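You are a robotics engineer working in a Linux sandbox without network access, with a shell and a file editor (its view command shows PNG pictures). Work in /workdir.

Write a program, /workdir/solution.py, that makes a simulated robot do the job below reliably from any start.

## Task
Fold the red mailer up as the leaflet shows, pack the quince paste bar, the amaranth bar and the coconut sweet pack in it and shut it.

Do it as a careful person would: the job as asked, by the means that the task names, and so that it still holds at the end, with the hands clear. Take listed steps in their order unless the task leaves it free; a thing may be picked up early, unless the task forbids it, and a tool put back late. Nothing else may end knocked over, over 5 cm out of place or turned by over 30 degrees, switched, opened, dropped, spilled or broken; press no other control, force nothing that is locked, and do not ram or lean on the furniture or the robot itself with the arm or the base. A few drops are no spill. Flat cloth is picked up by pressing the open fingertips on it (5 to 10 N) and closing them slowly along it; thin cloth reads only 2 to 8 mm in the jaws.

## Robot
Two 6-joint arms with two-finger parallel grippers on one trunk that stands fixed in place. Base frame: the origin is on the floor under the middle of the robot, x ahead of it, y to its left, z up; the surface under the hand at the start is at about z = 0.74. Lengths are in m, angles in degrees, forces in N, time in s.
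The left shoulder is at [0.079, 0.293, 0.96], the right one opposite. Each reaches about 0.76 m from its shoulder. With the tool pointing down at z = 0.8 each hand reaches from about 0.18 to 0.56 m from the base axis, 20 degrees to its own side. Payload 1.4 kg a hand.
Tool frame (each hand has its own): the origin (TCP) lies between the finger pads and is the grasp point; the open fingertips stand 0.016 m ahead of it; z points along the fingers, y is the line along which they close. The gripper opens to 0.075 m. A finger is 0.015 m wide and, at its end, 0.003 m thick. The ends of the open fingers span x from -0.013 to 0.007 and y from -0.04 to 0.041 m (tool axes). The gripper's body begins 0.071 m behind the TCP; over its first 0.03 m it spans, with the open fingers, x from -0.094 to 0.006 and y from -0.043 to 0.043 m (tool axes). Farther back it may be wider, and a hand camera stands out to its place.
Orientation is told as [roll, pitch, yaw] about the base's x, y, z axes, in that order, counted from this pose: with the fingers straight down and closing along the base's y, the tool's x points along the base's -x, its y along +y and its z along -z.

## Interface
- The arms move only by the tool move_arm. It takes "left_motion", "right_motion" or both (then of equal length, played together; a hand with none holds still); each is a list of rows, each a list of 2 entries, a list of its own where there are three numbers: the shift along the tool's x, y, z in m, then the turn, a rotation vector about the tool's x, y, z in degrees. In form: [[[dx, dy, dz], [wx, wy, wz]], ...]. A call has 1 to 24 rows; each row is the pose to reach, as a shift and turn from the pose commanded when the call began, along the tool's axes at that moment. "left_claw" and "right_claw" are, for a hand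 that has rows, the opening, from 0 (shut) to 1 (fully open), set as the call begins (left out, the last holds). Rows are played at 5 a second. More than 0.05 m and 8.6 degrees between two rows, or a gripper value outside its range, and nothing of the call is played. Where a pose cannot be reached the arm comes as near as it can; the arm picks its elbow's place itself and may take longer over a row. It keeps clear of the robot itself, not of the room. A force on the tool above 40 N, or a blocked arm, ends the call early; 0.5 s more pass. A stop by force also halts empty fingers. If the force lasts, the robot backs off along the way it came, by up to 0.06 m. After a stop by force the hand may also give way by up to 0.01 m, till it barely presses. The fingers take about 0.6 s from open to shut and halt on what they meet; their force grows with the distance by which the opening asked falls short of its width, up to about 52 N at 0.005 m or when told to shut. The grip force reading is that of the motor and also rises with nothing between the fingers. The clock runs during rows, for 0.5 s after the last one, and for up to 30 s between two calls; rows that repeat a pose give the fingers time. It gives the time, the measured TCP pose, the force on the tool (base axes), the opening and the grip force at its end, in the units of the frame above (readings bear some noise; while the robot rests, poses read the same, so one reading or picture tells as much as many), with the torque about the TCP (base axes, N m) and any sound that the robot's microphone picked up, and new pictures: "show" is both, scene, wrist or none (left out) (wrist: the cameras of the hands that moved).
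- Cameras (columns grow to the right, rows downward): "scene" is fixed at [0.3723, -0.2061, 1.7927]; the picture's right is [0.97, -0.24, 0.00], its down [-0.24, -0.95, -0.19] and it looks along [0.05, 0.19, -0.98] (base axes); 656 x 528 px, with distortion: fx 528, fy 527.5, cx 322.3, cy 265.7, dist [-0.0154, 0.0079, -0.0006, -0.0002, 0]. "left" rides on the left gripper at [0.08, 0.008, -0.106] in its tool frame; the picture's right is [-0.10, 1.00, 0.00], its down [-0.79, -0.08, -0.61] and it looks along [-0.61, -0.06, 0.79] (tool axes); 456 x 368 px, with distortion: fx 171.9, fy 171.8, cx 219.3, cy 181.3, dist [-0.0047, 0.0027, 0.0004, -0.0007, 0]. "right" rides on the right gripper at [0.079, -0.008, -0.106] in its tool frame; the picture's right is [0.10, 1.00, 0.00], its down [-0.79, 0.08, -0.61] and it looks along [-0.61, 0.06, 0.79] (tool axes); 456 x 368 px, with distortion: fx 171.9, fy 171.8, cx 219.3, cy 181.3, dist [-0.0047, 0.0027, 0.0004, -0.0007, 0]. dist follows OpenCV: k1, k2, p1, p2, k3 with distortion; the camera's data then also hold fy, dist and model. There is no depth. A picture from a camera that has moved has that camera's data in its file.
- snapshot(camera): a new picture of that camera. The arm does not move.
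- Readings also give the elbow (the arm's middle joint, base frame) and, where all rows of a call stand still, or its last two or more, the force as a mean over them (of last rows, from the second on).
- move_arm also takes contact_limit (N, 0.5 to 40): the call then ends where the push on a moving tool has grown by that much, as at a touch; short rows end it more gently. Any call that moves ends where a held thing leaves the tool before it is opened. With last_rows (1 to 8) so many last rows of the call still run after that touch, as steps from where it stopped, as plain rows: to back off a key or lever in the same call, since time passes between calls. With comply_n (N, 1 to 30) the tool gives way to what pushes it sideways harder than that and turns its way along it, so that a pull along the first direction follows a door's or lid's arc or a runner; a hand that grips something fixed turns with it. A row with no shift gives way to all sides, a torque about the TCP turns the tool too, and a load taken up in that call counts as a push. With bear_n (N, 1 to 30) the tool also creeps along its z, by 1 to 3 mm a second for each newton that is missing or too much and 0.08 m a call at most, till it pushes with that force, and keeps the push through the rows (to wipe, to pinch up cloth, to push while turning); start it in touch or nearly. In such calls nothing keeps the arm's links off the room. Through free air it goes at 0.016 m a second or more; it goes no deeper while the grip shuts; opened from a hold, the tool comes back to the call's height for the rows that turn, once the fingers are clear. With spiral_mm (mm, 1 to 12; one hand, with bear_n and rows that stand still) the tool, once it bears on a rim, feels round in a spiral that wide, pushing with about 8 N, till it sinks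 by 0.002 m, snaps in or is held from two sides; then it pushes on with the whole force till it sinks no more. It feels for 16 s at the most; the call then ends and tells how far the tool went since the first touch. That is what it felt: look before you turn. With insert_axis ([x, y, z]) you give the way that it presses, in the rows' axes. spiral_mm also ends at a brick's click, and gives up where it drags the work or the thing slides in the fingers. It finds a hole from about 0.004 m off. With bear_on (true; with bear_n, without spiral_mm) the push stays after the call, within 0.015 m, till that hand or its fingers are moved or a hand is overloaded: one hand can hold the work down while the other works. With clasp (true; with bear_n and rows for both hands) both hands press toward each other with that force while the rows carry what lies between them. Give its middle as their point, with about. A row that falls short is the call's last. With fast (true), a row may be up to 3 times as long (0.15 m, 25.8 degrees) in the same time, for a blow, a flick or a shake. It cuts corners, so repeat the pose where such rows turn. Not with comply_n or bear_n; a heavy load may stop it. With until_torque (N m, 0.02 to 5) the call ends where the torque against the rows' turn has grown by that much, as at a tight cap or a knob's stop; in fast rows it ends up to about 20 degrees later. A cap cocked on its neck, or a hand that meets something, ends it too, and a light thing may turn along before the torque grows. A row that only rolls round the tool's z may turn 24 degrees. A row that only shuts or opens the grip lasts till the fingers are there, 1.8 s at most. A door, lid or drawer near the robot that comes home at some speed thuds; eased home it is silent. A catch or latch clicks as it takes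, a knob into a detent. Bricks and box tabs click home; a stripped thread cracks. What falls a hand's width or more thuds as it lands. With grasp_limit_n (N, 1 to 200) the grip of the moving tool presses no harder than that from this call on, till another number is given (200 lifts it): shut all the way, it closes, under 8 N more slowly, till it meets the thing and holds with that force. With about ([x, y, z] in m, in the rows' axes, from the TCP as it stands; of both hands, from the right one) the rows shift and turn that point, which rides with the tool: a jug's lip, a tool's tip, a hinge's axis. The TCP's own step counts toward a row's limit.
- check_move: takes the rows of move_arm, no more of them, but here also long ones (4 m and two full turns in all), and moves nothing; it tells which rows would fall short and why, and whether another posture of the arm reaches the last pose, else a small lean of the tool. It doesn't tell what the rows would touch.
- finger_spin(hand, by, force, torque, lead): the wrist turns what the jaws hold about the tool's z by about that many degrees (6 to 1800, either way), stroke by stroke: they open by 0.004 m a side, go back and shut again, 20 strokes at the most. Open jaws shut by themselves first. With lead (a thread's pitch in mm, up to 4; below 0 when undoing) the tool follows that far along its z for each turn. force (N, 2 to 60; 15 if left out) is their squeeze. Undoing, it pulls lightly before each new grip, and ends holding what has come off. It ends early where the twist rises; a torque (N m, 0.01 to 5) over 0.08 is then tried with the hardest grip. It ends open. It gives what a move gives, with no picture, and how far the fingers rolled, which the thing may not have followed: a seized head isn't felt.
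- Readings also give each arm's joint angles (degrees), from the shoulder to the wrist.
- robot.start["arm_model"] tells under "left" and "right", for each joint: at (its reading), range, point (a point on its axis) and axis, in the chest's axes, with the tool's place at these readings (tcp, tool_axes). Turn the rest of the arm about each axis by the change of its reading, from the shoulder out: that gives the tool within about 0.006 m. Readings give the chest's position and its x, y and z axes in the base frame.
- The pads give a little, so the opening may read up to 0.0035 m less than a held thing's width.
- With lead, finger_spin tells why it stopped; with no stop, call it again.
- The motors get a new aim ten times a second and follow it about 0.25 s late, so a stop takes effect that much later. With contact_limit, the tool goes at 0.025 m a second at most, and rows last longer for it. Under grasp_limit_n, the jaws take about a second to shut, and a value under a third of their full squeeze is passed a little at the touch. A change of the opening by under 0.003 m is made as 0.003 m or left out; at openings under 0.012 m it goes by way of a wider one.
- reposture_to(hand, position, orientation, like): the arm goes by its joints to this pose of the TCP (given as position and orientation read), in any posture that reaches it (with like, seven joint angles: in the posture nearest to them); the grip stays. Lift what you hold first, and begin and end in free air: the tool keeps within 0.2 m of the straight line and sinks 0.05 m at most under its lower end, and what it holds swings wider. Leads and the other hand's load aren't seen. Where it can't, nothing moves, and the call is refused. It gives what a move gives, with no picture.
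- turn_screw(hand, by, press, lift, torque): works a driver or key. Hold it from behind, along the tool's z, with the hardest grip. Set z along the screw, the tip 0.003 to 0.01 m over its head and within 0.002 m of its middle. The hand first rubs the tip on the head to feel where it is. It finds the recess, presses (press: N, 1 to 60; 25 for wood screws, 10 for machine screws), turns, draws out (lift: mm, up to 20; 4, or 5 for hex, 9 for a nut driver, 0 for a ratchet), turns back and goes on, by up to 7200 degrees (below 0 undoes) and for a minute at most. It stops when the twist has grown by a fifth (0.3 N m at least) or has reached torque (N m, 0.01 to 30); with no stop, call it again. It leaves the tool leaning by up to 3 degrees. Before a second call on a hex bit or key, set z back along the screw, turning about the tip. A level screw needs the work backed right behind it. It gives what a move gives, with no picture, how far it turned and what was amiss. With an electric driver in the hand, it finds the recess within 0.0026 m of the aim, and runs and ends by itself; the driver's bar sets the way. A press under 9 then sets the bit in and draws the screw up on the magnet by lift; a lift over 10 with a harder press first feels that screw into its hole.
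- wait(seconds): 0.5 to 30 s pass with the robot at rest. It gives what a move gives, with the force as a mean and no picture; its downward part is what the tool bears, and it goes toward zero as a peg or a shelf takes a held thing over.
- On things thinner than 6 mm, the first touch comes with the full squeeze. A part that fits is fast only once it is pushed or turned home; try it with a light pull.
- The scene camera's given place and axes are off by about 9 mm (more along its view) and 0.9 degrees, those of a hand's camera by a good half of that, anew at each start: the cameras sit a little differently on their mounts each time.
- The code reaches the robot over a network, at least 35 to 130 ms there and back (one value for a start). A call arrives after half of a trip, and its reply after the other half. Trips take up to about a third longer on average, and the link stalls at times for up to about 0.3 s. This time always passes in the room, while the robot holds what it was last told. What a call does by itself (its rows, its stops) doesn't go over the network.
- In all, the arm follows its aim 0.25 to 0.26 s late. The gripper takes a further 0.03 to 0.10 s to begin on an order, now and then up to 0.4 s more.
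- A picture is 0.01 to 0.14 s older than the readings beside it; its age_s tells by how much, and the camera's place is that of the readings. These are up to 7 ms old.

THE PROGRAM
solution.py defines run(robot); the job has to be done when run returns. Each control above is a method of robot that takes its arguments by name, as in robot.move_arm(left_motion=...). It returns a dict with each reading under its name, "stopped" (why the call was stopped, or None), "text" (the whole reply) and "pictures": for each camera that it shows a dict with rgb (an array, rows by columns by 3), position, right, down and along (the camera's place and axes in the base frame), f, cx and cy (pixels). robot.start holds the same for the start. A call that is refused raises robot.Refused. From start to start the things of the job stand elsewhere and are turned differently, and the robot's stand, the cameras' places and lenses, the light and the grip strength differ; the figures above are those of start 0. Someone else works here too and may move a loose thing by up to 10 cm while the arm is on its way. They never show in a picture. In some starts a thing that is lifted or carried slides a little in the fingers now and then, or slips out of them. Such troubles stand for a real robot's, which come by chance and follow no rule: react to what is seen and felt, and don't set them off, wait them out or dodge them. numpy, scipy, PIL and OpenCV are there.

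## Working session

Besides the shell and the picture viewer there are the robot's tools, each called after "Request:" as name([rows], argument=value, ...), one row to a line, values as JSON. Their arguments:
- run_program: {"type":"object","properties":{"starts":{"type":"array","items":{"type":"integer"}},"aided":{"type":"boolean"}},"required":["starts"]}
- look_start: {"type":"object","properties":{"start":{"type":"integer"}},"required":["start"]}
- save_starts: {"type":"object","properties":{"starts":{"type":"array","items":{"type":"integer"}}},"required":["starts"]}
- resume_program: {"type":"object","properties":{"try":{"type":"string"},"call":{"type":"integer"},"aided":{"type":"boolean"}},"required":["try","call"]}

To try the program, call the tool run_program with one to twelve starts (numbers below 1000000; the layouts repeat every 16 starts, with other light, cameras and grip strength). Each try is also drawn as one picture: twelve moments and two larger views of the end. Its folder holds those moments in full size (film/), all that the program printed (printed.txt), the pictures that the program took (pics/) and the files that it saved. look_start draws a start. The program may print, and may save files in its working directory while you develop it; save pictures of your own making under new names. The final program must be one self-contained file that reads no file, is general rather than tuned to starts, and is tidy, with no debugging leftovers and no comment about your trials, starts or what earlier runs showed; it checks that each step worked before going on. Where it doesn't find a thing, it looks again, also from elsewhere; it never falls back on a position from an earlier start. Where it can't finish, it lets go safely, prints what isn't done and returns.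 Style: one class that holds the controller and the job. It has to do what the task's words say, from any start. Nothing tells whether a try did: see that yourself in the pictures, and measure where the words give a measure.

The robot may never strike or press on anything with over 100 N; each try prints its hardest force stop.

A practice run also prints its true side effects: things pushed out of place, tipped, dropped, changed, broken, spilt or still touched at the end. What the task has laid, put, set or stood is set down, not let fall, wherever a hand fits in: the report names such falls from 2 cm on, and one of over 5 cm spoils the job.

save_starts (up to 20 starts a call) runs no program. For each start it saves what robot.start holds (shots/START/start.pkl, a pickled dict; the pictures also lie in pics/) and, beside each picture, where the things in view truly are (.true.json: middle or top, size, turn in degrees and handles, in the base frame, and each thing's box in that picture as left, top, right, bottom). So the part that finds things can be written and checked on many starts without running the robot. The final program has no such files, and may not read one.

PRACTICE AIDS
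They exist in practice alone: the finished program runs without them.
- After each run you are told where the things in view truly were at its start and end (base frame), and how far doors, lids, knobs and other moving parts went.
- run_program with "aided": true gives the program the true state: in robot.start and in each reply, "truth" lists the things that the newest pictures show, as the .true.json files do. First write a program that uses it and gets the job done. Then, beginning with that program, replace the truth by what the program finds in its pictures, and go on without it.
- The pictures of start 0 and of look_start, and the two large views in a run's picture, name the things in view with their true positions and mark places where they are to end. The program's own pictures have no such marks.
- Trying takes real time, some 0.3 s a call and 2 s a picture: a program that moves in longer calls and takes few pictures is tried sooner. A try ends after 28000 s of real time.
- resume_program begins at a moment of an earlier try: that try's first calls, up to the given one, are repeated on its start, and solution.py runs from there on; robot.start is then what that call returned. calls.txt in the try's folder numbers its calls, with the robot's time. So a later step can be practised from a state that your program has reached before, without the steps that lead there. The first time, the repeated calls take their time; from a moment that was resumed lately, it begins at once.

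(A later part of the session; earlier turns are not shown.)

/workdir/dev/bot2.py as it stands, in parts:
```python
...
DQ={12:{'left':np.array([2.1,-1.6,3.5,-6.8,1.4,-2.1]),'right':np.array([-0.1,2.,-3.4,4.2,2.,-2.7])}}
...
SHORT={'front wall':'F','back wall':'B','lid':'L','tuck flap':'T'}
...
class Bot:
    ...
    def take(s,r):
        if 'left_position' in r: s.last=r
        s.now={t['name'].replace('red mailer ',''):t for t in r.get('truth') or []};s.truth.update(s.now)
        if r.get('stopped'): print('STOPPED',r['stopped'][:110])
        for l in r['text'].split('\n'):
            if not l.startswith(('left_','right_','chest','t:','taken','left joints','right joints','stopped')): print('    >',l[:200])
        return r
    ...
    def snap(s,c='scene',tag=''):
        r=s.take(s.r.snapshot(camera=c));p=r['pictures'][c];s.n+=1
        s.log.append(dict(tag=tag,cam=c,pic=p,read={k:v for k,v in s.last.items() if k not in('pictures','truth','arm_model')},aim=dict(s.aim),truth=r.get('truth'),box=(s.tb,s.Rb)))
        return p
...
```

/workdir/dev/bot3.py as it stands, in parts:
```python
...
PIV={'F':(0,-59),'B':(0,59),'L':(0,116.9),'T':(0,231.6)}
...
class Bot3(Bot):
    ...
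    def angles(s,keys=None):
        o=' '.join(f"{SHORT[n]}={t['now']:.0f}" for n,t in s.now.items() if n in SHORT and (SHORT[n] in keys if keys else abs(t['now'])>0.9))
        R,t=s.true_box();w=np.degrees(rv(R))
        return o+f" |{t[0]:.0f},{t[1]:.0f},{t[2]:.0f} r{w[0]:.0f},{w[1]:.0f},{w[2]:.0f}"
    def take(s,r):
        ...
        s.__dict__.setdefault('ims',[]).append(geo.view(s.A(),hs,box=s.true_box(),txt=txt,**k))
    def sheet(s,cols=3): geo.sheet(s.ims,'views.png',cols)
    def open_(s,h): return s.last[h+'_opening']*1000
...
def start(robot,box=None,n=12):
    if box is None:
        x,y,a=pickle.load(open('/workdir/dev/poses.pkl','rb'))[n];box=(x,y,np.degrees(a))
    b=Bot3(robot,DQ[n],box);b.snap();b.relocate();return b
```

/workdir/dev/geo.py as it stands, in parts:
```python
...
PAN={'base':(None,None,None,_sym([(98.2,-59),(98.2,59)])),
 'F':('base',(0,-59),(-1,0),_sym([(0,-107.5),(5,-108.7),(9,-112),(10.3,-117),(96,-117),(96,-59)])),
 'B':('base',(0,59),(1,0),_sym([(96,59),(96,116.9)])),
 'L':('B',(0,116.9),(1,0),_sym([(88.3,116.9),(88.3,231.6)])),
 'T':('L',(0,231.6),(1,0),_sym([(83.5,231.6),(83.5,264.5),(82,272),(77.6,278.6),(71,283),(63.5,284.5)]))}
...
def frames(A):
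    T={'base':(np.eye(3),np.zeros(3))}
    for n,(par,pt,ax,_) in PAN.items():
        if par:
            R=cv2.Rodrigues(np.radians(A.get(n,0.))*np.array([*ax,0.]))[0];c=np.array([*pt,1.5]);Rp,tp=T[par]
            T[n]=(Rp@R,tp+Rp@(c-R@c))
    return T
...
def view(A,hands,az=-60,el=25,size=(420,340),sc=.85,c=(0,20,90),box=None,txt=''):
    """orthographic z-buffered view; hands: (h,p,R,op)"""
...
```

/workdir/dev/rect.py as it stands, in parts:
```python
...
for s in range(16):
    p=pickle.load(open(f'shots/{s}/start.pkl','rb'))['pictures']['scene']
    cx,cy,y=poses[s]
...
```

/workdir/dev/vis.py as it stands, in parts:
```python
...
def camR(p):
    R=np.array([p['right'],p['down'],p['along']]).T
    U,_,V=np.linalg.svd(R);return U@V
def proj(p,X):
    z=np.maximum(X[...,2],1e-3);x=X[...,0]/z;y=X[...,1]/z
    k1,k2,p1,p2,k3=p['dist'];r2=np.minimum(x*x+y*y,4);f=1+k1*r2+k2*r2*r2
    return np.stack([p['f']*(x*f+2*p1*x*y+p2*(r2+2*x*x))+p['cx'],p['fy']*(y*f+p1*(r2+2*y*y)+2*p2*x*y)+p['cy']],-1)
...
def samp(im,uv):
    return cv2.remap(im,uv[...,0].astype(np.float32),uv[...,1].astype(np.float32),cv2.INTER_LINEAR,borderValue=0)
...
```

Request:
run_program(starts=[12], aided=true)

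```text
start 12: the program ran to its end; ended at 69 s after 35 calls; force stops 4, the hardest at 40 N; side effects: none; picture: runs/016_start12/film.png
truly, at the start (base frame, m): red mailer middle [0.386, 0.015, 0.741], turned -84.0 degrees; quince paste bar middle [0.333, 0.281, 0.75], turned -149.0 degrees; red mailer inside top [0.39, 0.016, 0.743], turned -84.0 degrees; amaranth bar middle [0.581, 0.278, 0.749], turned 22.0 degrees; coconut sweet pack middle [0.531, -0.208, 0.749], turned -17.0 degrees; red mailer right front ear middle [0.314, -0.115, 0.741], turned to -0.0 degrees (shut 90.0, open 0.0); red mailer right outer wall middle [0.401, -0.112, 0.741], turned to -0.0 degrees (shut 90.0, open 0.0); red mailer right wall top middle [0.404, -0.144, 0.741], turned to 0.0 degrees (shut 90.0, open 0.0); red mailer right inner wall middle [0.408, -0.175, 0.741], turned to 0.0 degrees (shut 90.0, open 0.0); red mailer front wall middle [0.299, 0.005, 0.741], turned to 0.0 degrees (shut 90.0, open 0.0); red mailer right back ear middle [0.486, -0.096, 0.741], turned to 0.0 degrees (shut 90.0, open 0.0); red mailer left front ear middle [0.287, 0.126, 0.741], turned to -0.0 degrees (shut 90.0, open 0.0); red mailer left inner wall middle [0.365, 0.206, 0.741], turned to 0.0 degrees (shut 90.0, open 0.0); red mailer left wall top middle [0.369, 0.174, 0.741], turned to 0.0 degrees (shut 90.0, open 0.0); red mailer left outer wall middle [0.372, 0.142, 0.741], turned to -0.0 degrees (shut 90.0, open 0.0); red mailer back wall middle [0.474, 0.025, 0.741], turned to -0.0 degrees (shut 90.0, open 0.0)
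truly, at the end (base frame, m): red mailer middle [0.367, 0.053, 0.742], turned -79.0 degrees; quince paste bar middle [0.326, 0.313, 0.75], turned -164.0 degrees; red mailer inside top [0.371, 0.053, 0.743], turned -79.0 degrees; amaranth bar middle [0.581, 0.278, 0.749], turned 22.0 degrees; coconut sweet pack middle [0.531, -0.208, 0.749], turned -17.0 degrees; red mailer right back ear middle [0.475, -0.05, 0.741], turned to -0.0 degrees (shut 90.0, open 0.0); red mailer right wall top middle [0.397, -0.104, 0.742], turned to -0.2 degrees (shut 90.0, open 0.0); red mailer right inner wall middle [0.403, -0.136, 0.742], turned to 0.2 degrees (shut 90.0, open 0.0); red mailer right outer wall middle [0.391, -0.073, 0.742], turned to 0.1 degrees (shut 90.0, open 0.0); red mailer right lid wing middle [0.56, -0.021, 0.742], turned to 0.3 degrees (shut 90.0, open 0.0); red mailer back wall middle [0.454, 0.069, 0.742], turned to 0.0 degrees (shut 90.0, open 0.0); red mailer right front ear middle [0.305, -0.082, 0.744], turned to 0.0 degrees (shut 90.0, open 0.0); red mailer lid middle [0.539, 0.085, 0.742], turned to 0.0 degrees (shut 90.0, open 0.0); red mailer left inner wall middle [0.331, 0.241, 0.742], turned to -0.0 degrees (shut 90.0, open 0.0); red mailer left wall top middle [0.337, 0.21, 0.742], turned to -0.0 degrees (shut 90.0, open 0.0); red mailer left outer wall middle [0.344, 0.178, 0.742], turned to 0.0 degrees (shut 90.0, open 0.0)
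truly, parts that move: red mailer right front ear turns from 90 (shut) to 0 (open) degrees: -0 at the start, -0 to -0 on the way, 0 at the end; red mailer right outer wall turns from 90 (shut) to 0 (open) degrees: -0 at the start, -0 to 0.2 on the way, 0.1 at the end; red mailer right wall top turns from 90 (shut) to 0 (open) degrees: 0 at the start, -0.5 to 0 on the way, -0.2 at the end; red mailer right inner wall turns from 90 (shut) to 0 (open) degrees: 0 at the start, 0 to 0.6 on the way, 0.2 at the end; red mailer front wall turns from 90 (shut) to 0 (open) degrees: 0 at the start, 0 to 22.1 on the way, 4.1 at the end; red mailer right back ear turns from 90 (shut) to 0 (open) degrees: 0 at the start, -0.3 to 0.2 on the way, -0 at the end; red mailer left front ear turns from 90 (shut) to 0 (open) degrees: -0 at the start, -0 to -0 on the way, -0 at the end; red mailer left inner wall turns from 90 (shut) to 0 (open) degrees: 0 at the start, 0 to 0 on the way, -0 at the end
nd): the force on the tool passed its limit at 40 N (the readings are from after the
    > stops so far: 2, the hardest at 40 N
    > stops so far: 2, the hardest at 40 N
  shut in7.2,4.3 out7.2,4.3 o0.0 g0.0 F0,-0 rw=0 |-2,0,1 r-0,-0,1
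UNREACH right [124.1 118.9   0.5] [23.8 84.3 17.2 77.8 87.  19. ] -22.642556655822155
UNREACH right [117.2 142.6  -2.3] [24.3 84.7 17.2 77.1 88.6 19.6] -45.8606607558647
UNREACH right [110.4 166.3  -5.2] [24.7 85.  17.2 76.5 90.2 20.2] -69.17132300500938
UNREACH right [103.5 190.   -8. ] [25.2 85.4 17.2 75.9 91.8 20.7] -92.56751484844527
    > stops so far: 2, the hardest at 40 N
  t-4 in8.1,0.9 out8.1,0.9 o0.0 g0.0 F0,14 rw=0 |-2,0,1 r-0,0,1
UNREACH right [103.5 190.   -8. ] [25.2 85.4 17.2 75.9 91.8 20.7] -92.56751484844527
UNREACH right [103.5 190.   -8. ] [25.2 85.4 17.2 75.9 91.8 20.7] -92.56751484844527
STOPPED stopped in row 2 (right hand): the force on the tool passed its limit at 40 N (the readings are from after the
    > stops so far: 3, the hardest at 40 N
UNREACH right [150.8 111.2  11. ] [24.4 83.  17.2 78.9 95.8 18.5] -7.681550635043721
UNREACH right [149.7 120.   15.7] [24.1 82.5 17.2 79.2 95.3 18.3] -16.406293017950937
UNREACH right [148.6 128.7  20.3] [23.8 82.1 17.2 79.5 94.9 18.1] -25.177285469223154
UNREACH right [147.5 137.5  24.9] [23.5 81.7 17.2 79.8 94.5 18. ] -33.9917385033075
UNREACH right [146.4 146.2  29.5] [23.2 81.3 17.2 80.1 94.  17.9] -42.847026994326185
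UNREACH right [145.3 155.   34.1] [22.9 81.  17.2 80.4 93.6 17.8] -51.74067938785176
UNREACH right [144.2 163.7  38.8] [22.6 80.6 17.2 80.7 93.2 17.7] -60.67036763463496
UNREACH right [143.1 172.5  43.4] [22.4 80.2 17.2 81.  92.7 17.6] -69.63389780495544
UNREACH right [142.  181.2  48. ] [22.1 79.9 17.2 81.2 92.3 17.5] -78.62920134272389
UNREACH right [140.9 190.   52.6] [21.8 79.6 17.2 81.5 91.9 17.4] -87.65432691942176
STOPPED stopped in row 3 (right hand): the force on the tool passed its limit at 40 N (the readings are from after the
    > stops so far: 4, the hardest at 40 N
rw=0 |-11,-3,1 r-0,0,2
try ['rbe'] 12 # 29
    > stops so far: 4, the hardest at 40 N
    > stops so far: 4, the hardest at 40 N
    > stops so far: 4, the hardest at 40 N
  shut in28.4,0.4 out28.4,0.4 o0.0 g40.9 F-2,13 rbe=-0 |-2,-2,1 r-0,0,0
    > stops so far: 4, the hardest at 40 N
  t-4 in28.2,0.6 out28.2,0.6 o0.0 g40.7 F-4,10 rbe=-0 |-2,-2,1 r-0,0,0
    > stops so far: 4, the hardest at 40 N
    > stops so far: 4, the hardest at 40 N
rbe=-0 |-18,-10,1 r-0,0,2
```

```bash
cd /workdir; head -30 runs/016_start12/printed.txt
```

```text
try ['F'] 25 # 3
  shut in64.5,0.5 out-0.2,-1.8 o64.8 g22.5 F-5,27 F=0 |0,-1,1 r0,0,-0
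  t-2 in64.4,0.5 out-0.1,2.5 o64.5 g21.6 F-7,26 F=4 |0,-1,0 r0,0,-0
  t-4 in57.3,0.5 out0.3,5.0 o57.2 g14.1 F-4,26 F=7 |0,-1,0 r0,0,-0
  t-6 in55.7,0.7 out2.4,7.4 o53.7 g23.3 F-5,25 F=9 |1,1,0 r0,0,-0
  t-8 in55.8,0.9 out2.8,9.9 o53.7 g22.9 F-5,24 F=12 |1,1,1 r0,0,-0
  t-10 in56.0,0.8 out3.4,11.6 o53.7 g22.7 F-5,22 F=14 |1,1,0 r0,0,-0
  t-12 in55.3,1.0 out3.2,13.8 o53.7 g22.2 F-4,21 F=16 |1,1,0 r-0,0,-0
  t-14 in55.2,1.1 out3.7,15.6 o53.5 g21.8 F-4,20 F=18 |1,1,0 r0,0,-0
  t-16 in54.9,1.3 out4.3,17.6 o53.2 g20.9 F-3,19 F=20 |1,1,0 r-0,0,-0
  t-18 in54.4,1.8 out4.9,19.9 o52.7 g17.0 F-3,17 F=22 |1,1,0 r-0,0,-0
F=4 |1,3,1 r0,0,1
try ['ro', 'rt', 'ri'] 12 # 17
STOPPED stopped in row 3 (right hand): the force on the tool passed its limit at 40 N (the readings are from after the
    > stops so far: 1, the hardest at 40 N
  shut in33.3,3.0 out19.8,3.0 o13.5 g0.5 F-1,20 ri=0 rt=-0 ro=-0 |-1,0,1 r0,0,0
    > stops so far: 1, the hardest at 40 N
  t-4 in34.4,0.8 out21.5,1.9 o13.0 g0.1 F-3,21 ri=0 rt=-0 ro=-0 |-1,0,1 r0,0,0
    > stops so far: 1, the hardest at 40 N
    > stops so far: 1, the hardest at 40 N
ri=0 rt=-0 ro=0 |-12,-4,1 r0,0,0
try ['rw'] 12 # 23
UNREACH right [150.5 119.9  41. ] [21.6 79.6 17.2 80.6 88.5 17.2] -12.670679682467156
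UNREACH right [134.8 143.3  38.7] [22.3 80.2 17.2 79.8 87.9 17.9] -37.90278243165168
UNREACH right [119.2 166.6  36.3] [23.  80.8 17.2 79.  87.2 18.5] -63.25613011930109
UNREACH right [103.5 190.   34. ] [23.6 81.3 17.2 78.3 86.6 19.1] -88.7161844630252
    > stops so far: 1, the hardest at 40 N
UNREACH right [103.5 190.   27.9] [23.6 81.9 17.2 77.7 86.6 19.1] -88.03361420901301
UNREACH right [103.5 190.   21.7] [23.6 82.5 17.2 77.1 86.6 19.1] -87.41278590465184
UNREACH right [103.5 190.   15.6] [23.6 83.1 17.2 76.5 86.6 19.1] -86.85389022253264
```

```bash
cd /workdir
cat > dev/core.py <<'E'
import math
import numpy as np
import cv2
from scipy.spatial.transform import Rotation

HANDS = ('left', 'right')
SIDE = {'left': -1, 'right': 1}
TABLE = 740.
DOWN = np.diag([-1., 1., -1.])
MIRROR = np.diag([1., -1., 1.])
LOW = np.array([-148., -88, 2, -88, 2, -118])
HIGH = np.array([173., 118, 175, 88, 178, 118])
TIP = np.array([0, 0, 16.])
UP = np.array([0, 0, 1.])


def rot(axis, deg):
    c, s = math.cos(math.radians(deg)), math.sin(math.radians(deg))
    return np.array({'x': [[1, 0, 0], [0, c, -s], [0, s, c]], 'y': [[c, 0, s], [0, 1, 0], [-s, 0, c]],
                     'z': [[c, -s, 0], [s, c, 0], [0, 0, 1]]}[axis])


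def spin(vector):
    return cv2.Rodrigues(np.radians(np.array(vector, float)))[0]


def unspin(R):
    return np.degrees(Rotation.from_matrix(R).as_rotvec())


def wrap(deg):
    return (deg + 180) % 360 - 180


def heading(deg):
    return rot('z', deg)[:, 0]


def tool(yaw, tilt=0., toward=0.):
    """Tool axes: camera side facing `yaw`, then the fingers swung from straight down by `tilt` toward `toward`."""
    return rot('z', toward) @ rot('y', -tilt) @ rot('z', yaw + 180 - toward) @ DOWN


def forward(hand, q):
    """Place of the fingertips' middle (z from the table) and the tool's axes."""
    turn = rot('z', q[0])
    pitch = turn @ rot('y', q[1] + q[2] + q[3] - 180)
    R = pitch @ rot('x', 90 - q[4]) @ rot('z', -q[5]) @ DOWN
    p = ([60, -300, 960 - TABLE] + turn @ ([20, 0, 0] + rot('y', q[1]) @ [0, 0, 264] + rot('y', q[1] + q[2] - 90) @ [245, 0, 60])
         + pitch @ [0, 0, -74] + R @ [44, 0, 182.3])
    return (MIRROR @ p, MIRROR @ R @ MIRROR) if hand == 'left' else (p, R)


def inverse(hand, p, R):
    """Joint angles for a pose, and the room left to the nearest limit (degrees; below 0: out of reach)."""
    if hand == 'left':
        p, R = MIRROR @ p, MIRROR @ R @ MIRROR
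    w = p - R @ [44, 0, 182.3] - [60, -300, 960 - TABLE]
    q1 = math.degrees(math.atan2(w[1], w[0]))
    M = rot('z', -q1) @ R @ DOWN
    pitch = math.atan2(M[0, 2], M[2, 2])
    r, z = math.hypot(w[0], w[1]) - 20 + 74 * math.sin(pitch), w[2] + 74 * math.cos(pitch)
    upper, fore, span = 264, math.hypot(245, 60), math.hypot(r, z)
    bend = math.acos(min(1, max(-1, (span ** 2 - upper ** 2 - fore ** 2) / (2 * upper * fore))))
    q2 = math.degrees(math.atan2(r, z) - math.atan2(fore * math.sin(bend), upper + fore * math.cos(bend)))
    q3 = math.degrees(bend + math.atan2(60, 245))
    q = np.array([q1, q2, q3, math.degrees(pitch) + 180 - q2 - q3, 90 + math.degrees(math.asin(min(1, max(-1, M[1, 2])))),
                  -math.degrees(math.atan2(M[1, 0], M[1, 1]))])
    return q, min((q - LOW).min(), (HIGH - q).min(), (upper + fore - 6 - span) / 2)


def finger(p, R, side, opening):
    """Pose of the hand whose finger on `side` has its tip's inner edge at p."""
    return np.array(p, float) - R[:, 1] * np.sign(R[:, 1] @ side) * opening / 2, R


class Trouble(Exception):
    pass


class Core:
    def __init__(self, robot):
        self.robot = robot
        self.offset = {h: np.zeros(6) for h in HANDS}
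        self.box = (np.eye(3), np.zeros(3))
        self.note(robot.start)
        self.sent = {h: self.reading(h) for h in HANDS}

    def note(self, reply):
        if 'left_position' in reply:
            self.state = reply
        return reply

    def reading(self, hand):
        R = Rotation.from_euler('xyz', self.state[hand + '_orientation'], degrees=True).as_matrix() @ DOWN
        return np.array(self.state[hand + '_position']) * 1000 - TABLE * UP + R @ TIP, R

    def opening(self, hand):
        return self.state[hand + '_opening'] * 1000

    def force(self, hand):
        return np.array(self.state.get(hand + '_mean force', self.state[hand + '_ft_force']))

    def corrected(self, hand, pose):
        return forward(hand, inverse(hand, *pose)[0] + self.offset[hand])

    def where(self, hand):
        return self.corrected(hand, self.reading(hand))

    def aim(self, hand):
        return self.corrected(hand, self.sent[hand])

    def world(self, p, R):
        return self.box[0] @ p + self.box[1], self.box[0] @ R

    def local(self, p, R):
        return self.box[0].T @ (p - self.box[1]), self.box[0].T @ R

    def joints(self, hand, pose):
        """Joint readings that bring the hand to a true pose, and the room they leave."""
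        q, room = inverse(hand, *pose)
        q = q - self.offset[hand]
        stretch = min(room, 0) if (q + self.offset[hand] > LOW).all() and (q + self.offset[hand] < HIGH).all() else 0
        return q, min((q - LOW).min(), (HIGH - q).min(), q[2] - 26) + stretch

    def play(self, rows, claws=None, **options):
        """Plays rows of joint readings, a list for each moving hand. Tells whether all of them ran."""
        count = max(map(len, rows.values()))
        for first in range(0, count, 24):
            args, ends = dict(options), {}
            for hand, qs in rows.items():
                p0, R0 = self.sent[hand]
                poses = [forward(hand, q) for q in (qs + qs[-1:] * count)[:count][first:first + 24]]
                args[hand + '_motion'] = [[(R0.T @ (p - R @ TIP - p0 + R0 @ TIP) / 1000).tolist(), unspin(R0.T @ R).tolist()]
                                          for p, R in poses]
                ends[hand] = poses[-1]
                if claws and claws.get(hand) is not None:
                    args[hand + '_claw'] = min(1., claws[hand] / 75)
            reply = self.note(self.robot.move_arm(**args))
            if reply['stopped'] or 'out of reach' in reply['text']:
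                self.sent.update({hand: self.reading(hand) for hand in rows})
                return False
            self.sent.update(ends)
        return True

    def move(self, paths, step=30., turn=7.5, hold=0, claws=None, **options):
        """Takes each hand along straight lines through its poses (table frame), the hands keeping step."""
        legs = max(map(len, paths.values()))
        paths = {h: [self.aim(h)] + (list(P) + list(P[-1:]) * legs)[:legs] for h, P in paths.items()}
        rows = {h: [] for h in paths}
        for i in range(legs):
            turns = {h: unspin(P[i + 1][1] @ P[i][1].T) for h, P in paths.items()}
            n = max(1, math.ceil(max(max(np.linalg.norm(P[i + 1][0] - P[i][0]) / step, np.linalg.norm(turns[h]) / turn)
                                     for h, P in paths.items()) - 1e-3))
            for h, P in paths.items():
                for k in np.arange(1, n + 1) / n:
                    q, room = self.joints(h, (P[i][0] + k * (P[i + 1][0] - P[i][0]), spin(k * turns[h]) @ P[i][1]))
                    if room < 0:
                        raise Trouble(f'the {h} hand cannot reach {P[i + 1][0].round()} {q.round()}')
                    rows[h].append(q)
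        return self.play({h: qs + qs[-1:] * hold for h, qs in rows.items()}, claws, **options)

    def go(self, hand, *poses, claw=None, **options):
        """Moves one hand through poses given in the box's frame."""
        return self.move({hand: [self.world(np.array(p, float), R) for p, R in poses]}, claws={hand: claw}, **options)

    def grip(self, hand, width, limit=200, hold=2):
        return self.move({hand: [self.aim(hand)]}, hold=hold, claws={hand: width}, grasp_limit_n=limit)

    def shift(self, hand, by, **options):
        p, R = self.aim(hand)
        return self.move({hand: [(p + by, R)]}, **options)

    def swing(self, goals, claws=None, hold=0):
        """Takes hands to poses (table frame) by their joints, through free air."""
        ends = {}
        for h, pose in goals.items():
            q, room = self.joints(h, pose)
            if room < 0:
                raise Trouble(f'the {h} hand cannot reach {pose[0].round()} {q.round()}')
            ends[h] = inverse(h, *self.sent[h])[0], q
        for n in range(1, 80):
            rows = {h: [a + (b - a) * k / n for k in range(n + 1)] for h, (a, b) in ends.items()}
            poses = [[forward(h, q) for q in qs] for h, qs in rows.items()]
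            if all(np.linalg.norm(a[0] - b[0]) < 70 and np.linalg.norm(unspin(a[1].T @ b[1])) < 15
                   for P in poses for a, b in zip(P, P[1:])):
                break
        return self.play({h: qs[1:] + qs[-1:] * hold for h, qs in rows.items()}, claws, fast=True, grasp_limit_n=200)

    def park(self, *hands):
        return self.swing({h: (np.array([250., -SIDE[h] * 430, 170]), tool(180)) for h in hands})
E
cat > dev/aid.py <<'E'
"""dev helper: truth-based box pose, logging"""
from core import *
import geo,pickle
from bot2 import SHORT,DQ
from bot3 import PIV
np.set_printoptions(precision=1,suppress=True,linewidth=200)
class Aid:
    truth=None
    def note(s,r):
        if s.truth is None: s.truth={};s.calls=-1;s.ims=[];s.log=[]
        s.calls+=1
        s.now={t['name'].replace('red mailer ',''):t for t in r.get('truth') or []};s.truth.update(s.now)
        for l in r['text'].split('\n'):
            if not l.startswith(('left_','right_','chest','t:','taken','left joints','right joints','stops so')) and l.strip(): print('    >',l[:170])
        return super().note(r)
    def A(s): return {SHORT[n]:t['now'] for n,t in s.truth.items() if n in SHORT}
    def true_box(s):
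        A=s.A();T=geo.frames(A);X=[];Y=[]
        for n,t in s.now.items():
            if SHORT.get(n) in PIV:
                k=SHORT[n];R,tt=T[geo.PAN[k][0]];X.append(R@[*PIV[k],1.5]+tt);Y.append(t['pivot'])
            elif n=='red mailer': X.append([0,0,1.5]);Y.append(t['centre'])
        if len(X)<4: return s.box
        X=np.array(X);Y=np.array(Y)*1000-[0,0,739.7]
        U,_,V=np.linalg.svd((Y-Y.mean(0)).T@(X-X.mean(0)));R=U@np.diag([1,1,np.linalg.det(U@V)])@V
        return R,Y.mean(0)-R@X.mean(0)
    def relocate(s):
        R,t=s.true_box();s.box=(rot('z',math.degrees(math.atan2(R[1,0],R[0,0]))),t*[1,1,0])
    def boxtxt(s):
        R,t=s.true_box();return f"box {t[0]:.0f},{t[1]:.0f} yaw {math.degrees(math.atan2(R[1,0],R[0,0])):.1f}"
    def angles(s,keys=None):
        o=' '.join(f"{k}={a:.0f}" for k,a in sorted(s.A().items()) if (k in keys if keys else abs(a)>0.9))
        t,R=s.local(*s.true_box()[::-1]);w=unspin(R)
        return o+f" |{t[0]:.0f},{t[1]:.0f},{t[2]:.0f} r{w[0]:.0f},{w[1]:.0f},{w[2]:.0f}"
    def show(s,h,tag='',keys=None):
        p,R=s.local(*s.where(h));a=s.local(*s.aim(h))[0];F=s.box[0].T@s.force(h)
        print(f"#{s.calls} {tag} {h[0]}({p[0]:.0f},{p[1]:.0f},{p[2]:.0f}) e({p[0]-a[0]:.0f},{p[1]-a[1]:.0f},{p[2]-a[2]:.0f}) F({F[0]:.0f},{F[1]:.0f},{F[2]:.0f}) o{s.opening(h):.0f} {s.angles(keys)}")
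    def frame(s,txt='',**k):
        hs=[(h,*s.local(*s.where(h)),s.opening(h)) for h in HANDS];t,R=s.local(*s.true_box()[::-1])
        s.ims.append(geo.view(s.A(),hs,box=(R,t),txt=txt,**k));geo.sheet(s.ims,'views.png',3)
    def snap(s,c='scene'):
        p=s.note(s.robot.snapshot(camera=c))['pictures'][c]
        s.log.append(dict(cam=c,pic=p,read={k:v for k,v in s.state.items() if k not in('pictures','truth','arm_model')},truth=dict(s.truth),box=s.true_box(),A=s.A()))
        pickle.dump(s.log,open('log.pkl','wb'));return p
class Dev(Aid,Core):
    def __init__(s,robot,n=12):
        Core.__init__(s,robot);s.offset=DQ[n];s.snap();s.relocate()
E
cat > solution.py <<'E'
import sys
sys.path.insert(0,'/workdir/dev')
from aid import *
def run(robot):
    b=Dev(robot);b.park('left');h='right';b.snap()
    def drag(pt,yaw,turn,by=(0,0,0),z=-3):
        b.relocate();print('drag',pt,turn,b.boxtxt())
        R=tool(yaw);p=np.array([*pt,0.])
        b.swing({h:b.world(p+40*UP,R)},{h:75});b.go(h,(p+z*UP,R),step=10,hold=1);b.show(h,'down')
        p,R=b.aim(h);b.move({h:[(p+by,rot('z',turn)@R)]},step=15,turn=6,hold=1);b.show(h,'done')
        b.shift(h,40*UP,step=15);print(b.boxtxt())
    drag((0,0),-90,0,(-20,-80,0))
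    drag((0,0),-20,-30)
    drag((0,88),-90,-30)
    drag((127,0),0,-30)
E
```

```text
(no output)
```

Request:
run_program(starts=[12], aided=true)

```text
start 12: the program crashed; ended at 15 s after 11 calls; force stops 0; side effects: none; picture: runs/017_start12/film.png
truly, at the start (base frame, m): red mailer middle [0.386, 0.015, 0.741], turned -84.0 degrees; quince paste bar middle [0.333, 0.281, 0.75], turned -149.0 degrees; red mailer inside top [0.39, 0.016, 0.743], turned -84.0 degrees; amaranth bar middle [0.581, 0.278, 0.749], turned 22.0 degrees; coconut sweet pack middle [0.531, -0.208, 0.749], turned -17.0 degrees; red mailer right front ear middle [0.314, -0.115, 0.741], turned to -0.0 degrees (shut 90.0, open 0.0); red mailer right outer wall middle [0.401, -0.112, 0.741], turned to -0.0 degrees (shut 90.0, open 0.0); red mailer right wall top middle [0.404, -0.144, 0.741], turned to 0.0 degrees (shut 90.0, open 0.0); red mailer right inner wall middle [0.408, -0.175, 0.741], turned to 0.0 degrees (shut 90.0, open 0.0); red mailer front wall middle [0.299, 0.005, 0.741], turned to 0.0 degrees (shut 90.0, open 0.0); red mailer right back ear middle [0.486, -0.096, 0.741], turned to 0.0 degrees (shut 90.0, open 0.0); red mailer left front ear middle [0.287, 0.126, 0.741], turned to -0.0 degrees (shut 90.0, open 0.0); red mailer left inner wall middle [0.365, 0.206, 0.741], turned to 0.0 degrees (shut 90.0, open 0.0); red mailer left wall top middle [0.369, 0.174, 0.741], turned to 0.0 degrees (shut 90.0, open 0.0); red mailer left outer wall middle [0.372, 0.142, 0.741], turned to -0.0 degrees (shut 90.0, open 0.0); red mailer back wall middle [0.474, 0.025, 0.741], turned to -0.0 degrees (shut 90.0, open 0.0)
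truly, at the end (base frame, m): red mailer middle [0.376, -0.03, 0.741], turned -83.0 degrees; quince paste bar middle [0.333, 0.281, 0.75], turned -149.0 degrees; red mailer inside top [0.38, -0.029, 0.743], turned -83.0 degrees; amaranth bar middle [0.581, 0.278, 0.749], turned 22.0 degrees; coconut sweet pack middle [0.531, -0.208, 0.749], turned -17.0 degrees; red mailer front wall middle [0.288, -0.04, 0.742], turned to 0.2 degrees (shut 90.0, open 0.0); red mailer back wall middle [0.463, -0.019, 0.742], turned to 0.0 degrees (shut 90.0, open 0.0); red mailer left outer wall middle [0.361, 0.097, 0.742], turned to 0.0 degrees (shut 90.0, open 0.0); red mailer right outer wall middle [0.391, -0.156, 0.742], turned to 0.1 degrees (shut 90.0, open 0.0); red mailer left front ear middle [0.275, 0.08, 0.742], turned to 0.0 degrees (shut 90.0, open 0.0); red mailer left back ear middle [0.447, 0.101, 0.742], turned to 0.0 degrees (shut 90.0, open 0.0); red mailer right front ear middle [0.304, -0.16, 0.742], turned to 0.2 degrees (shut 90.0, open 0.0); red mailer right back ear middle [0.476, -0.14, 0.742], turned to 0.0 degrees (shut 90.0, open 0.0); red mailer left wall top middle [0.357, 0.129, 0.742], turned to -0.0 degrees (shut 90.0, open 0.0); red mailer right wall top middle [0.394, -0.189, 0.742], turned to -0.0 degrees (shut 90.0, open 0.0); red mailer lid middle [0.549, -0.009, 0.741], turned to -0.0 degrees (shut 90.0, open 0.0)
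truly, parts that move: red mailer right front ear turns from 90 (shut) to 0 (open) degrees: -0 at the start, -0 to 0.2 on the way, 0.2 at the end; red mailer right outer wall turns from 90 (shut) to 0 (open) degrees: -0 at the start, -0 to 0.3 on the way, 0.1 at the end; red mailer right wall top turns from 90 (shut) to 0 (open) degrees: 0 at the start, 0 to 0 on the way, -0 at the end; red mailer right inner wall turns from 90 (shut) to 0 (open) degrees: 0 at the start, 0 to 0 on the way, -0 at the end; red mailer front wall turns from 90 (shut) to 0 (open) degrees: 0 at the start, 0 to 0.2 on the way, 0.2 at the end; red mailer right back ear turns from 90 (shut) to 0 (open) degrees: 0 at the start, 0 to 0 on the way, 0 at the end; red mailer left front ear turns from 90 (shut) to 0 (open) degrees: -0 at the start, -0 to -0 on the way, 0 at the end; red mailer left inner wall turns from 90 (shut) to 0 (open) degrees: 0 at the start, 0 to 0 on the way, 0 at the end
drag (0, 0) 0 box 386,15 yaw -83.6
#5 down r(-0,0,2) e(-0,0,5) F(-1,2,7) o75  |0,0,0 r-0,0,-0
#6 done r(54,-14,5) e(-23,15,8) F(-9,3,15) o74  |39,-14,0 r0,0,2
box 375,-29 yaw -82.1
drag (0, 0) -30 box 375,-29 yaw -82.1
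#9 down r(0,0,2) e(0,0,5) F(-1,1,7) o75  |0,-0,0 r0,0,-0
#10 done r(-0,1,2) e(-0,1,5) F(1,-3,6) o75  |1,0,0 r-0,0,-1
box 376,-30 yaw -83.2
drag (0, 88) -30 box 376,-30 yaw -83.2
Traceback (most recent call last):
  File "solution.py", line 14, in run
    drag((0,88),-90,-30)
    ~~~~^^^^^^^^^^^^^^^^
  File "solution.py", line 9, in drag
    b.swing({h:b.world(p+40*UP,R)},{h:75});b.go(h,(p+z*UP,R),step=10,hold=1);b.show(h,'down')
    ~~~~~~~^^^^^^^^^^^^^^^^^^^^^^^^^^^^^^^
  File "/workdir/dev/core.py", line 180, in swing
    raise Trouble(f'the {h} hand cannot reach {pose[0].round()} {q.round()}')
core.Trouble: the right hand cannot reach [463. -19.  40.] [33. 78. 21. 79. 88. 29.]
```

```bash
cd /workdir; cat > /tmp/t.py <<'E'
import sys,pickle,json;sys.path.insert(0,'/workdir/dev')
from vis import *
ims=[]
for s in range(16):
    st=pickle.load(open(f'shots/{s}/start.pkl','rb'));p=st['pictures']['scene']
    X,Y=np.meshgrid(np.arange(.75,-.75,-.004),np.arange(1.0,0,-.004));P=np.stack([Y,X,X*0+.74],-1)
    uv=proj(p,(P-p['position'])@camR(p));im=samp(p['rgb'],uv)[...,::-1].copy()
    for x in (.2,.4,.6): cv2.line(im,(0,int((1-x)/.004)),(8,int((1-x)/.004)),(0,255,255))
    cv2.putText(im,str(s),(4,14),0,.5,(255,255,255),1);ims.append(im)
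    t=json.load(open(f'shots/{s}/pics/000_scene.true.json'));t=t if isinstance(t,list) else t['things']
    print(s,st['chest position'],np.round(p['position'],2),p['rgb'].shape,round(p['f']),{tuple(x['foot_top_z']) for x in t if 'foot_top_z' in x},st['pictures']['left']['rgb'].shape,round(st['pictures']['left']['f']))
cv2.imwrite('/tmp/v.png',np.vstack([np.hstack(ims[i:i+4]) for i in range(0,16,4)]))
E
python3 /tmp/t.py
```

```text
0 [0.0, 0.0001, 0.9599] [ 0.37 -0.21  1.79] (528, 656, 3) 528 {(0.74, 0.76), (0.74, 0.758), (0.74, 0.743)} (368, 456, 3) 172
1 [0.0002, 0.0002, 0.96] [ 0.18 -0.68  1.43] (528, 656, 3) 674 {(0.74, 0.76), (0.74, 0.758), (0.74, 0.743)} (368, 456, 3) 172
2 [0.0001, 0.0, 0.9601] [0.28 0.21 1.79] (528, 656, 3) 626 {(0.74, 0.76), (0.74, 0.758), (0.74, 0.743)} (368, 456, 3) 172
3 [0.0, 0.0, 0.96] [ 0.37 -0.03  1.81] (528, 656, 3) 516 {(0.74, 0.76), (0.74, 0.758), (0.74, 0.743)} (368, 456, 3) 172
4 [0.0001, 0.0001, 0.96] [ 0.37 -0.1   1.79] (528, 656, 3) 558 {(0.74, 0.76), (0.74, 0.758), (0.74, 0.743)} (368, 456, 3) 172
5 [-0.0, 0.0, 0.96] [0.22 0.29 1.8 ] (528, 656, 3) 389 {(0.74, 0.76), (0.74, 0.758), (0.74, 0.743)} (368, 456, 3) 172
6 [0.0002, -0.0, 0.96] [0.08 0.26 2.04] (528, 656, 3) 705 {(0.74, 0.76), (0.74, 0.758), (0.74, 0.743)} (368, 456, 3) 172
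7 [-0.0002, -0.0002, 0.9601] [0.07 0.36 2.17] (528, 656, 3) 595 {(0.74, 0.76), (0.74, 0.758), (0.74, 0.743)} (368, 456, 3) 172
8 [0.0001, 0.0, 0.96] [0.09 0.16 1.81] (528, 656, 3) 699 {(0.74, 0.76), (0.74, 0.758), (0.74, 0.743)} (368, 456, 3) 172
9 [-0.0, 0.0, 0.9601] [ 0.24 -0.06  1.77] (528, 656, 3) 592 {(0.74, 0.76), (0.74, 0.758), (0.74, 0.743)} (368, 456, 3) 172
10 [0.0002, -0.0002, 0.9599] [0.08 0.15 1.78] (528, 656, 3) 580 {(0.74, 0.76), (0.74, 0.758), (0.74, 0.743)} (368, 456, 3) 172
11 [0.0, 0.0, 0.96] [ 0.31 -0.    1.78] (528, 656, 3) 547 {(0.74, 0.76), (0.74, 0.758), (0.74, 0.743)} (368, 456, 3) 172
12 [-0.0, -0.0001, 0.96] [ 0.25 -0.08  1.77] (528, 656, 3) 588 {(0.74, 0.76), (0.74, 0.758), (0.74, 0.743)} (368, 456, 3) 172
13 [-0.0, 0.0002, 0.96] [0.07 0.27 2.06] (528, 656, 3) 666 {(0.74, 0.76), (0.74, 0.758), (0.74, 0.743)} (368, 456, 3) 172
14 [0.0, -0.0, 0.96] [ 0.26 -0.14  1.74] (528, 656, 3) 537 {(0.74, 0.76), (0.74, 0.758), (0.74, 0.743)} (368, 456, 3) 172
15 [0.0001, -0.0001, 0.9601] [0.01 0.04 2.07] (528, 656, 3) 705 {(0.74, 0.76), (0.74, 0.758), (0.74, 0.743)} (368, 456, 3) 172
```

View /tmp/v.png

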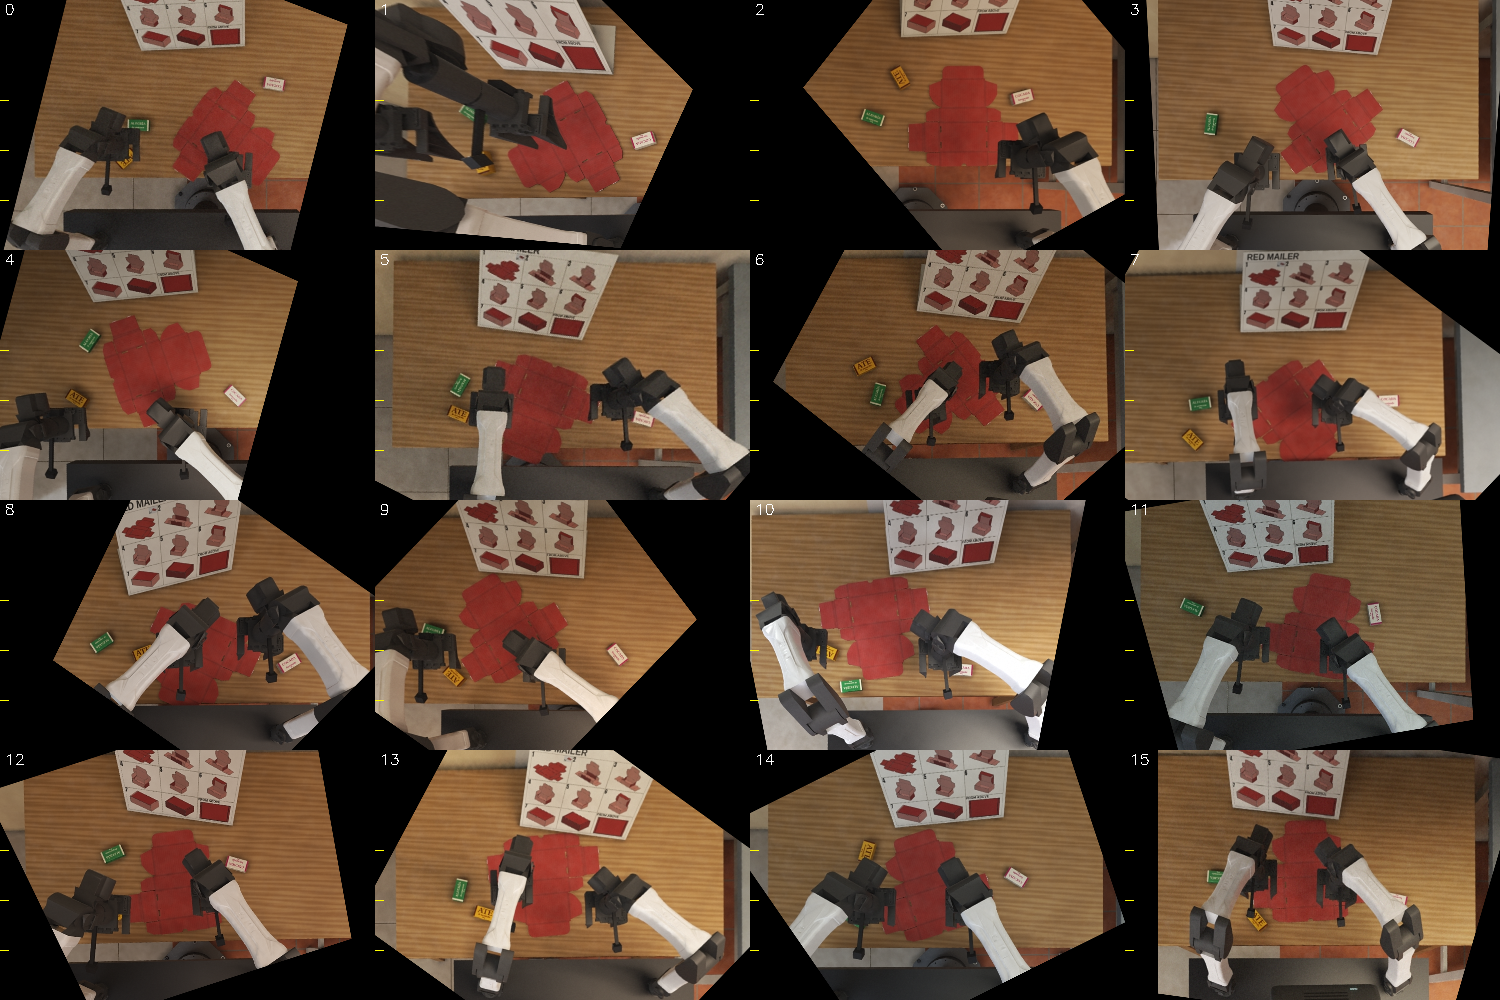

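```bash
cd /workdir; cat > /tmp/t.py <<'E'
import sys,pickle,json;sys.path.insert(0,'/workdir/dev')
from vis import *
np.set_printoptions(precision=2,suppress=True,linewidth=200)
S=np.zeros((300,500,3),np.uint8)
for s in range(16):
    st=pickle.load(open(f'shots/{s}/start.pkl','rb'));o=[]
    for c in ('scene','left','right'):
        im=cv2.GaussianBlur(st['pictures'][c]['rgb'].astype(np.float32),(0,0),.7);r,g,b=cv2.split(im+1)
        red=(g<.52*r)&(g-b<.2*(r-b))&(r>35);wood=(g>.55*r)&(g-b>.3*(r-b))&(r-b>.3*r)&(r>35)
        for m in (red,wood):
            o+=[np.median((g/r)[m]),np.median((b/r)[m]),np.median(r[m])/255] if m.sum()>200 else [0,0,0]
        k=r>30
        np.add.at(S[...,2 if c=='scene' else 1],(np.clip((b/r)[k]*250,0,299).astype(int)[::40],np.clip((g/r)[k]*400,0,499).astype(int)[::40]),1)
    print(s,np.array(o))
S=np.clip(np.log1p(S.astype(float))*70,0,255).astype(np.uint8)
for a in np.arange(0,1.3,.1): cv2.line(S,(int(a*400),0),(int(a*400),6),(255,255,255));cv2.line(S,(0,int(a*250)),(6,int(a*250)),(255,255,255))
st=pickle.load(open('shots/11/start.pkl','rb'));a=st['pictures']['left']['rgb'][:300,:,::-1];st=pickle.load(open('shots/6/start.pkl','rb'));b=st['pictures']['right']['rgb'][:300,:,::-1]
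cv2.imwrite('/tmp/v.png',np.hstack([S,a,b]))
E
python3 /tmp/t.py
```

```text
0 [0.37 0.31 0.52 0.71 0.43 0.52 0.37 0.3  0.65 0.71 0.44 0.62 0.37 0.31 0.59 0.72 0.44 0.57]
1 [0.38 0.33 0.55 0.72 0.45 0.57 0.37 0.33 0.49 0.74 0.48 0.48 0.38 0.35 0.5  0.74 0.49 0.54]
2 [0.35 0.27 0.52 0.67 0.38 0.5  0.37 0.3  0.58 0.81 0.58 0.54 0.36 0.29 0.51 0.72 0.43 0.5 ]
3 [0.37 0.32 0.55 0.72 0.45 0.54 0.39 0.34 0.62 0.77 0.5  0.62 0.38 0.33 0.61 0.76 0.48 0.62]
4 [0.36 0.3  0.51 0.72 0.44 0.46 0.38 0.32 0.67 0.73 0.47 0.6  0.38 0.34 0.62 0.76 0.5  0.56]
5 [0.37 0.32 0.46 0.74 0.49 0.55 0.34 0.27 0.41 0.71 0.43 0.43 0.35 0.28 0.46 0.69 0.41 0.55]
6 [0.35 0.28 0.43 0.69 0.4  0.41 0.38 0.32 0.6  0.73 0.46 0.62 0.36 0.3  0.45 0.72 0.43 0.5 ]
7 [0.37 0.31 0.51 0.73 0.45 0.54 0.36 0.29 0.59 0.71 0.44 0.55 0.35 0.28 0.52 0.71 0.43 0.54]
8 [0.35 0.3  0.45 0.7  0.42 0.48 0.35 0.29 0.48 0.72 0.45 0.52 0.37 0.31 0.52 0.72 0.45 0.59]
9 [0.35 0.29 0.51 0.68 0.4  0.51 0.37 0.32 0.54 0.71 0.45 0.54 0.32 0.24 0.63 0.64 0.39 0.62]
10 [0.4  0.37 0.59 0.75 0.5  0.57 0.4  0.37 0.64 0.76 0.51 0.66 0.39 0.35 0.63 0.75 0.48 0.63]
11 [0.41 0.38 0.39 0.8  0.53 0.41 0.4  0.36 0.51 0.77 0.51 0.53 0.4  0.35 0.48 0.77 0.49 0.5 ]
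12 [0.35 0.29 0.48 0.68 0.41 0.51 0.37 0.31 0.48 0.74 0.47 0.51 0.37 0.31 0.51 0.71 0.44 0.55]
13 [0.37 0.3  0.61 0.71 0.42 0.63 0.36 0.28 0.59 0.71 0.41 0.6  0.36 0.28 0.63 0.71 0.41 0.66]
14 [0.4  0.36 0.46 0.76 0.5  0.49 0.4  0.35 0.49 0.77 0.5  0.48 0.38 0.32 0.5  0.74 0.46 0.54]
15 [0.37 0.32 0.48 0.72 0.44 0.5  0.38 0.32 0.61 0.72 0.45 0.62 0.36 0.3  0.38 0.73 0.43 0.42]
```

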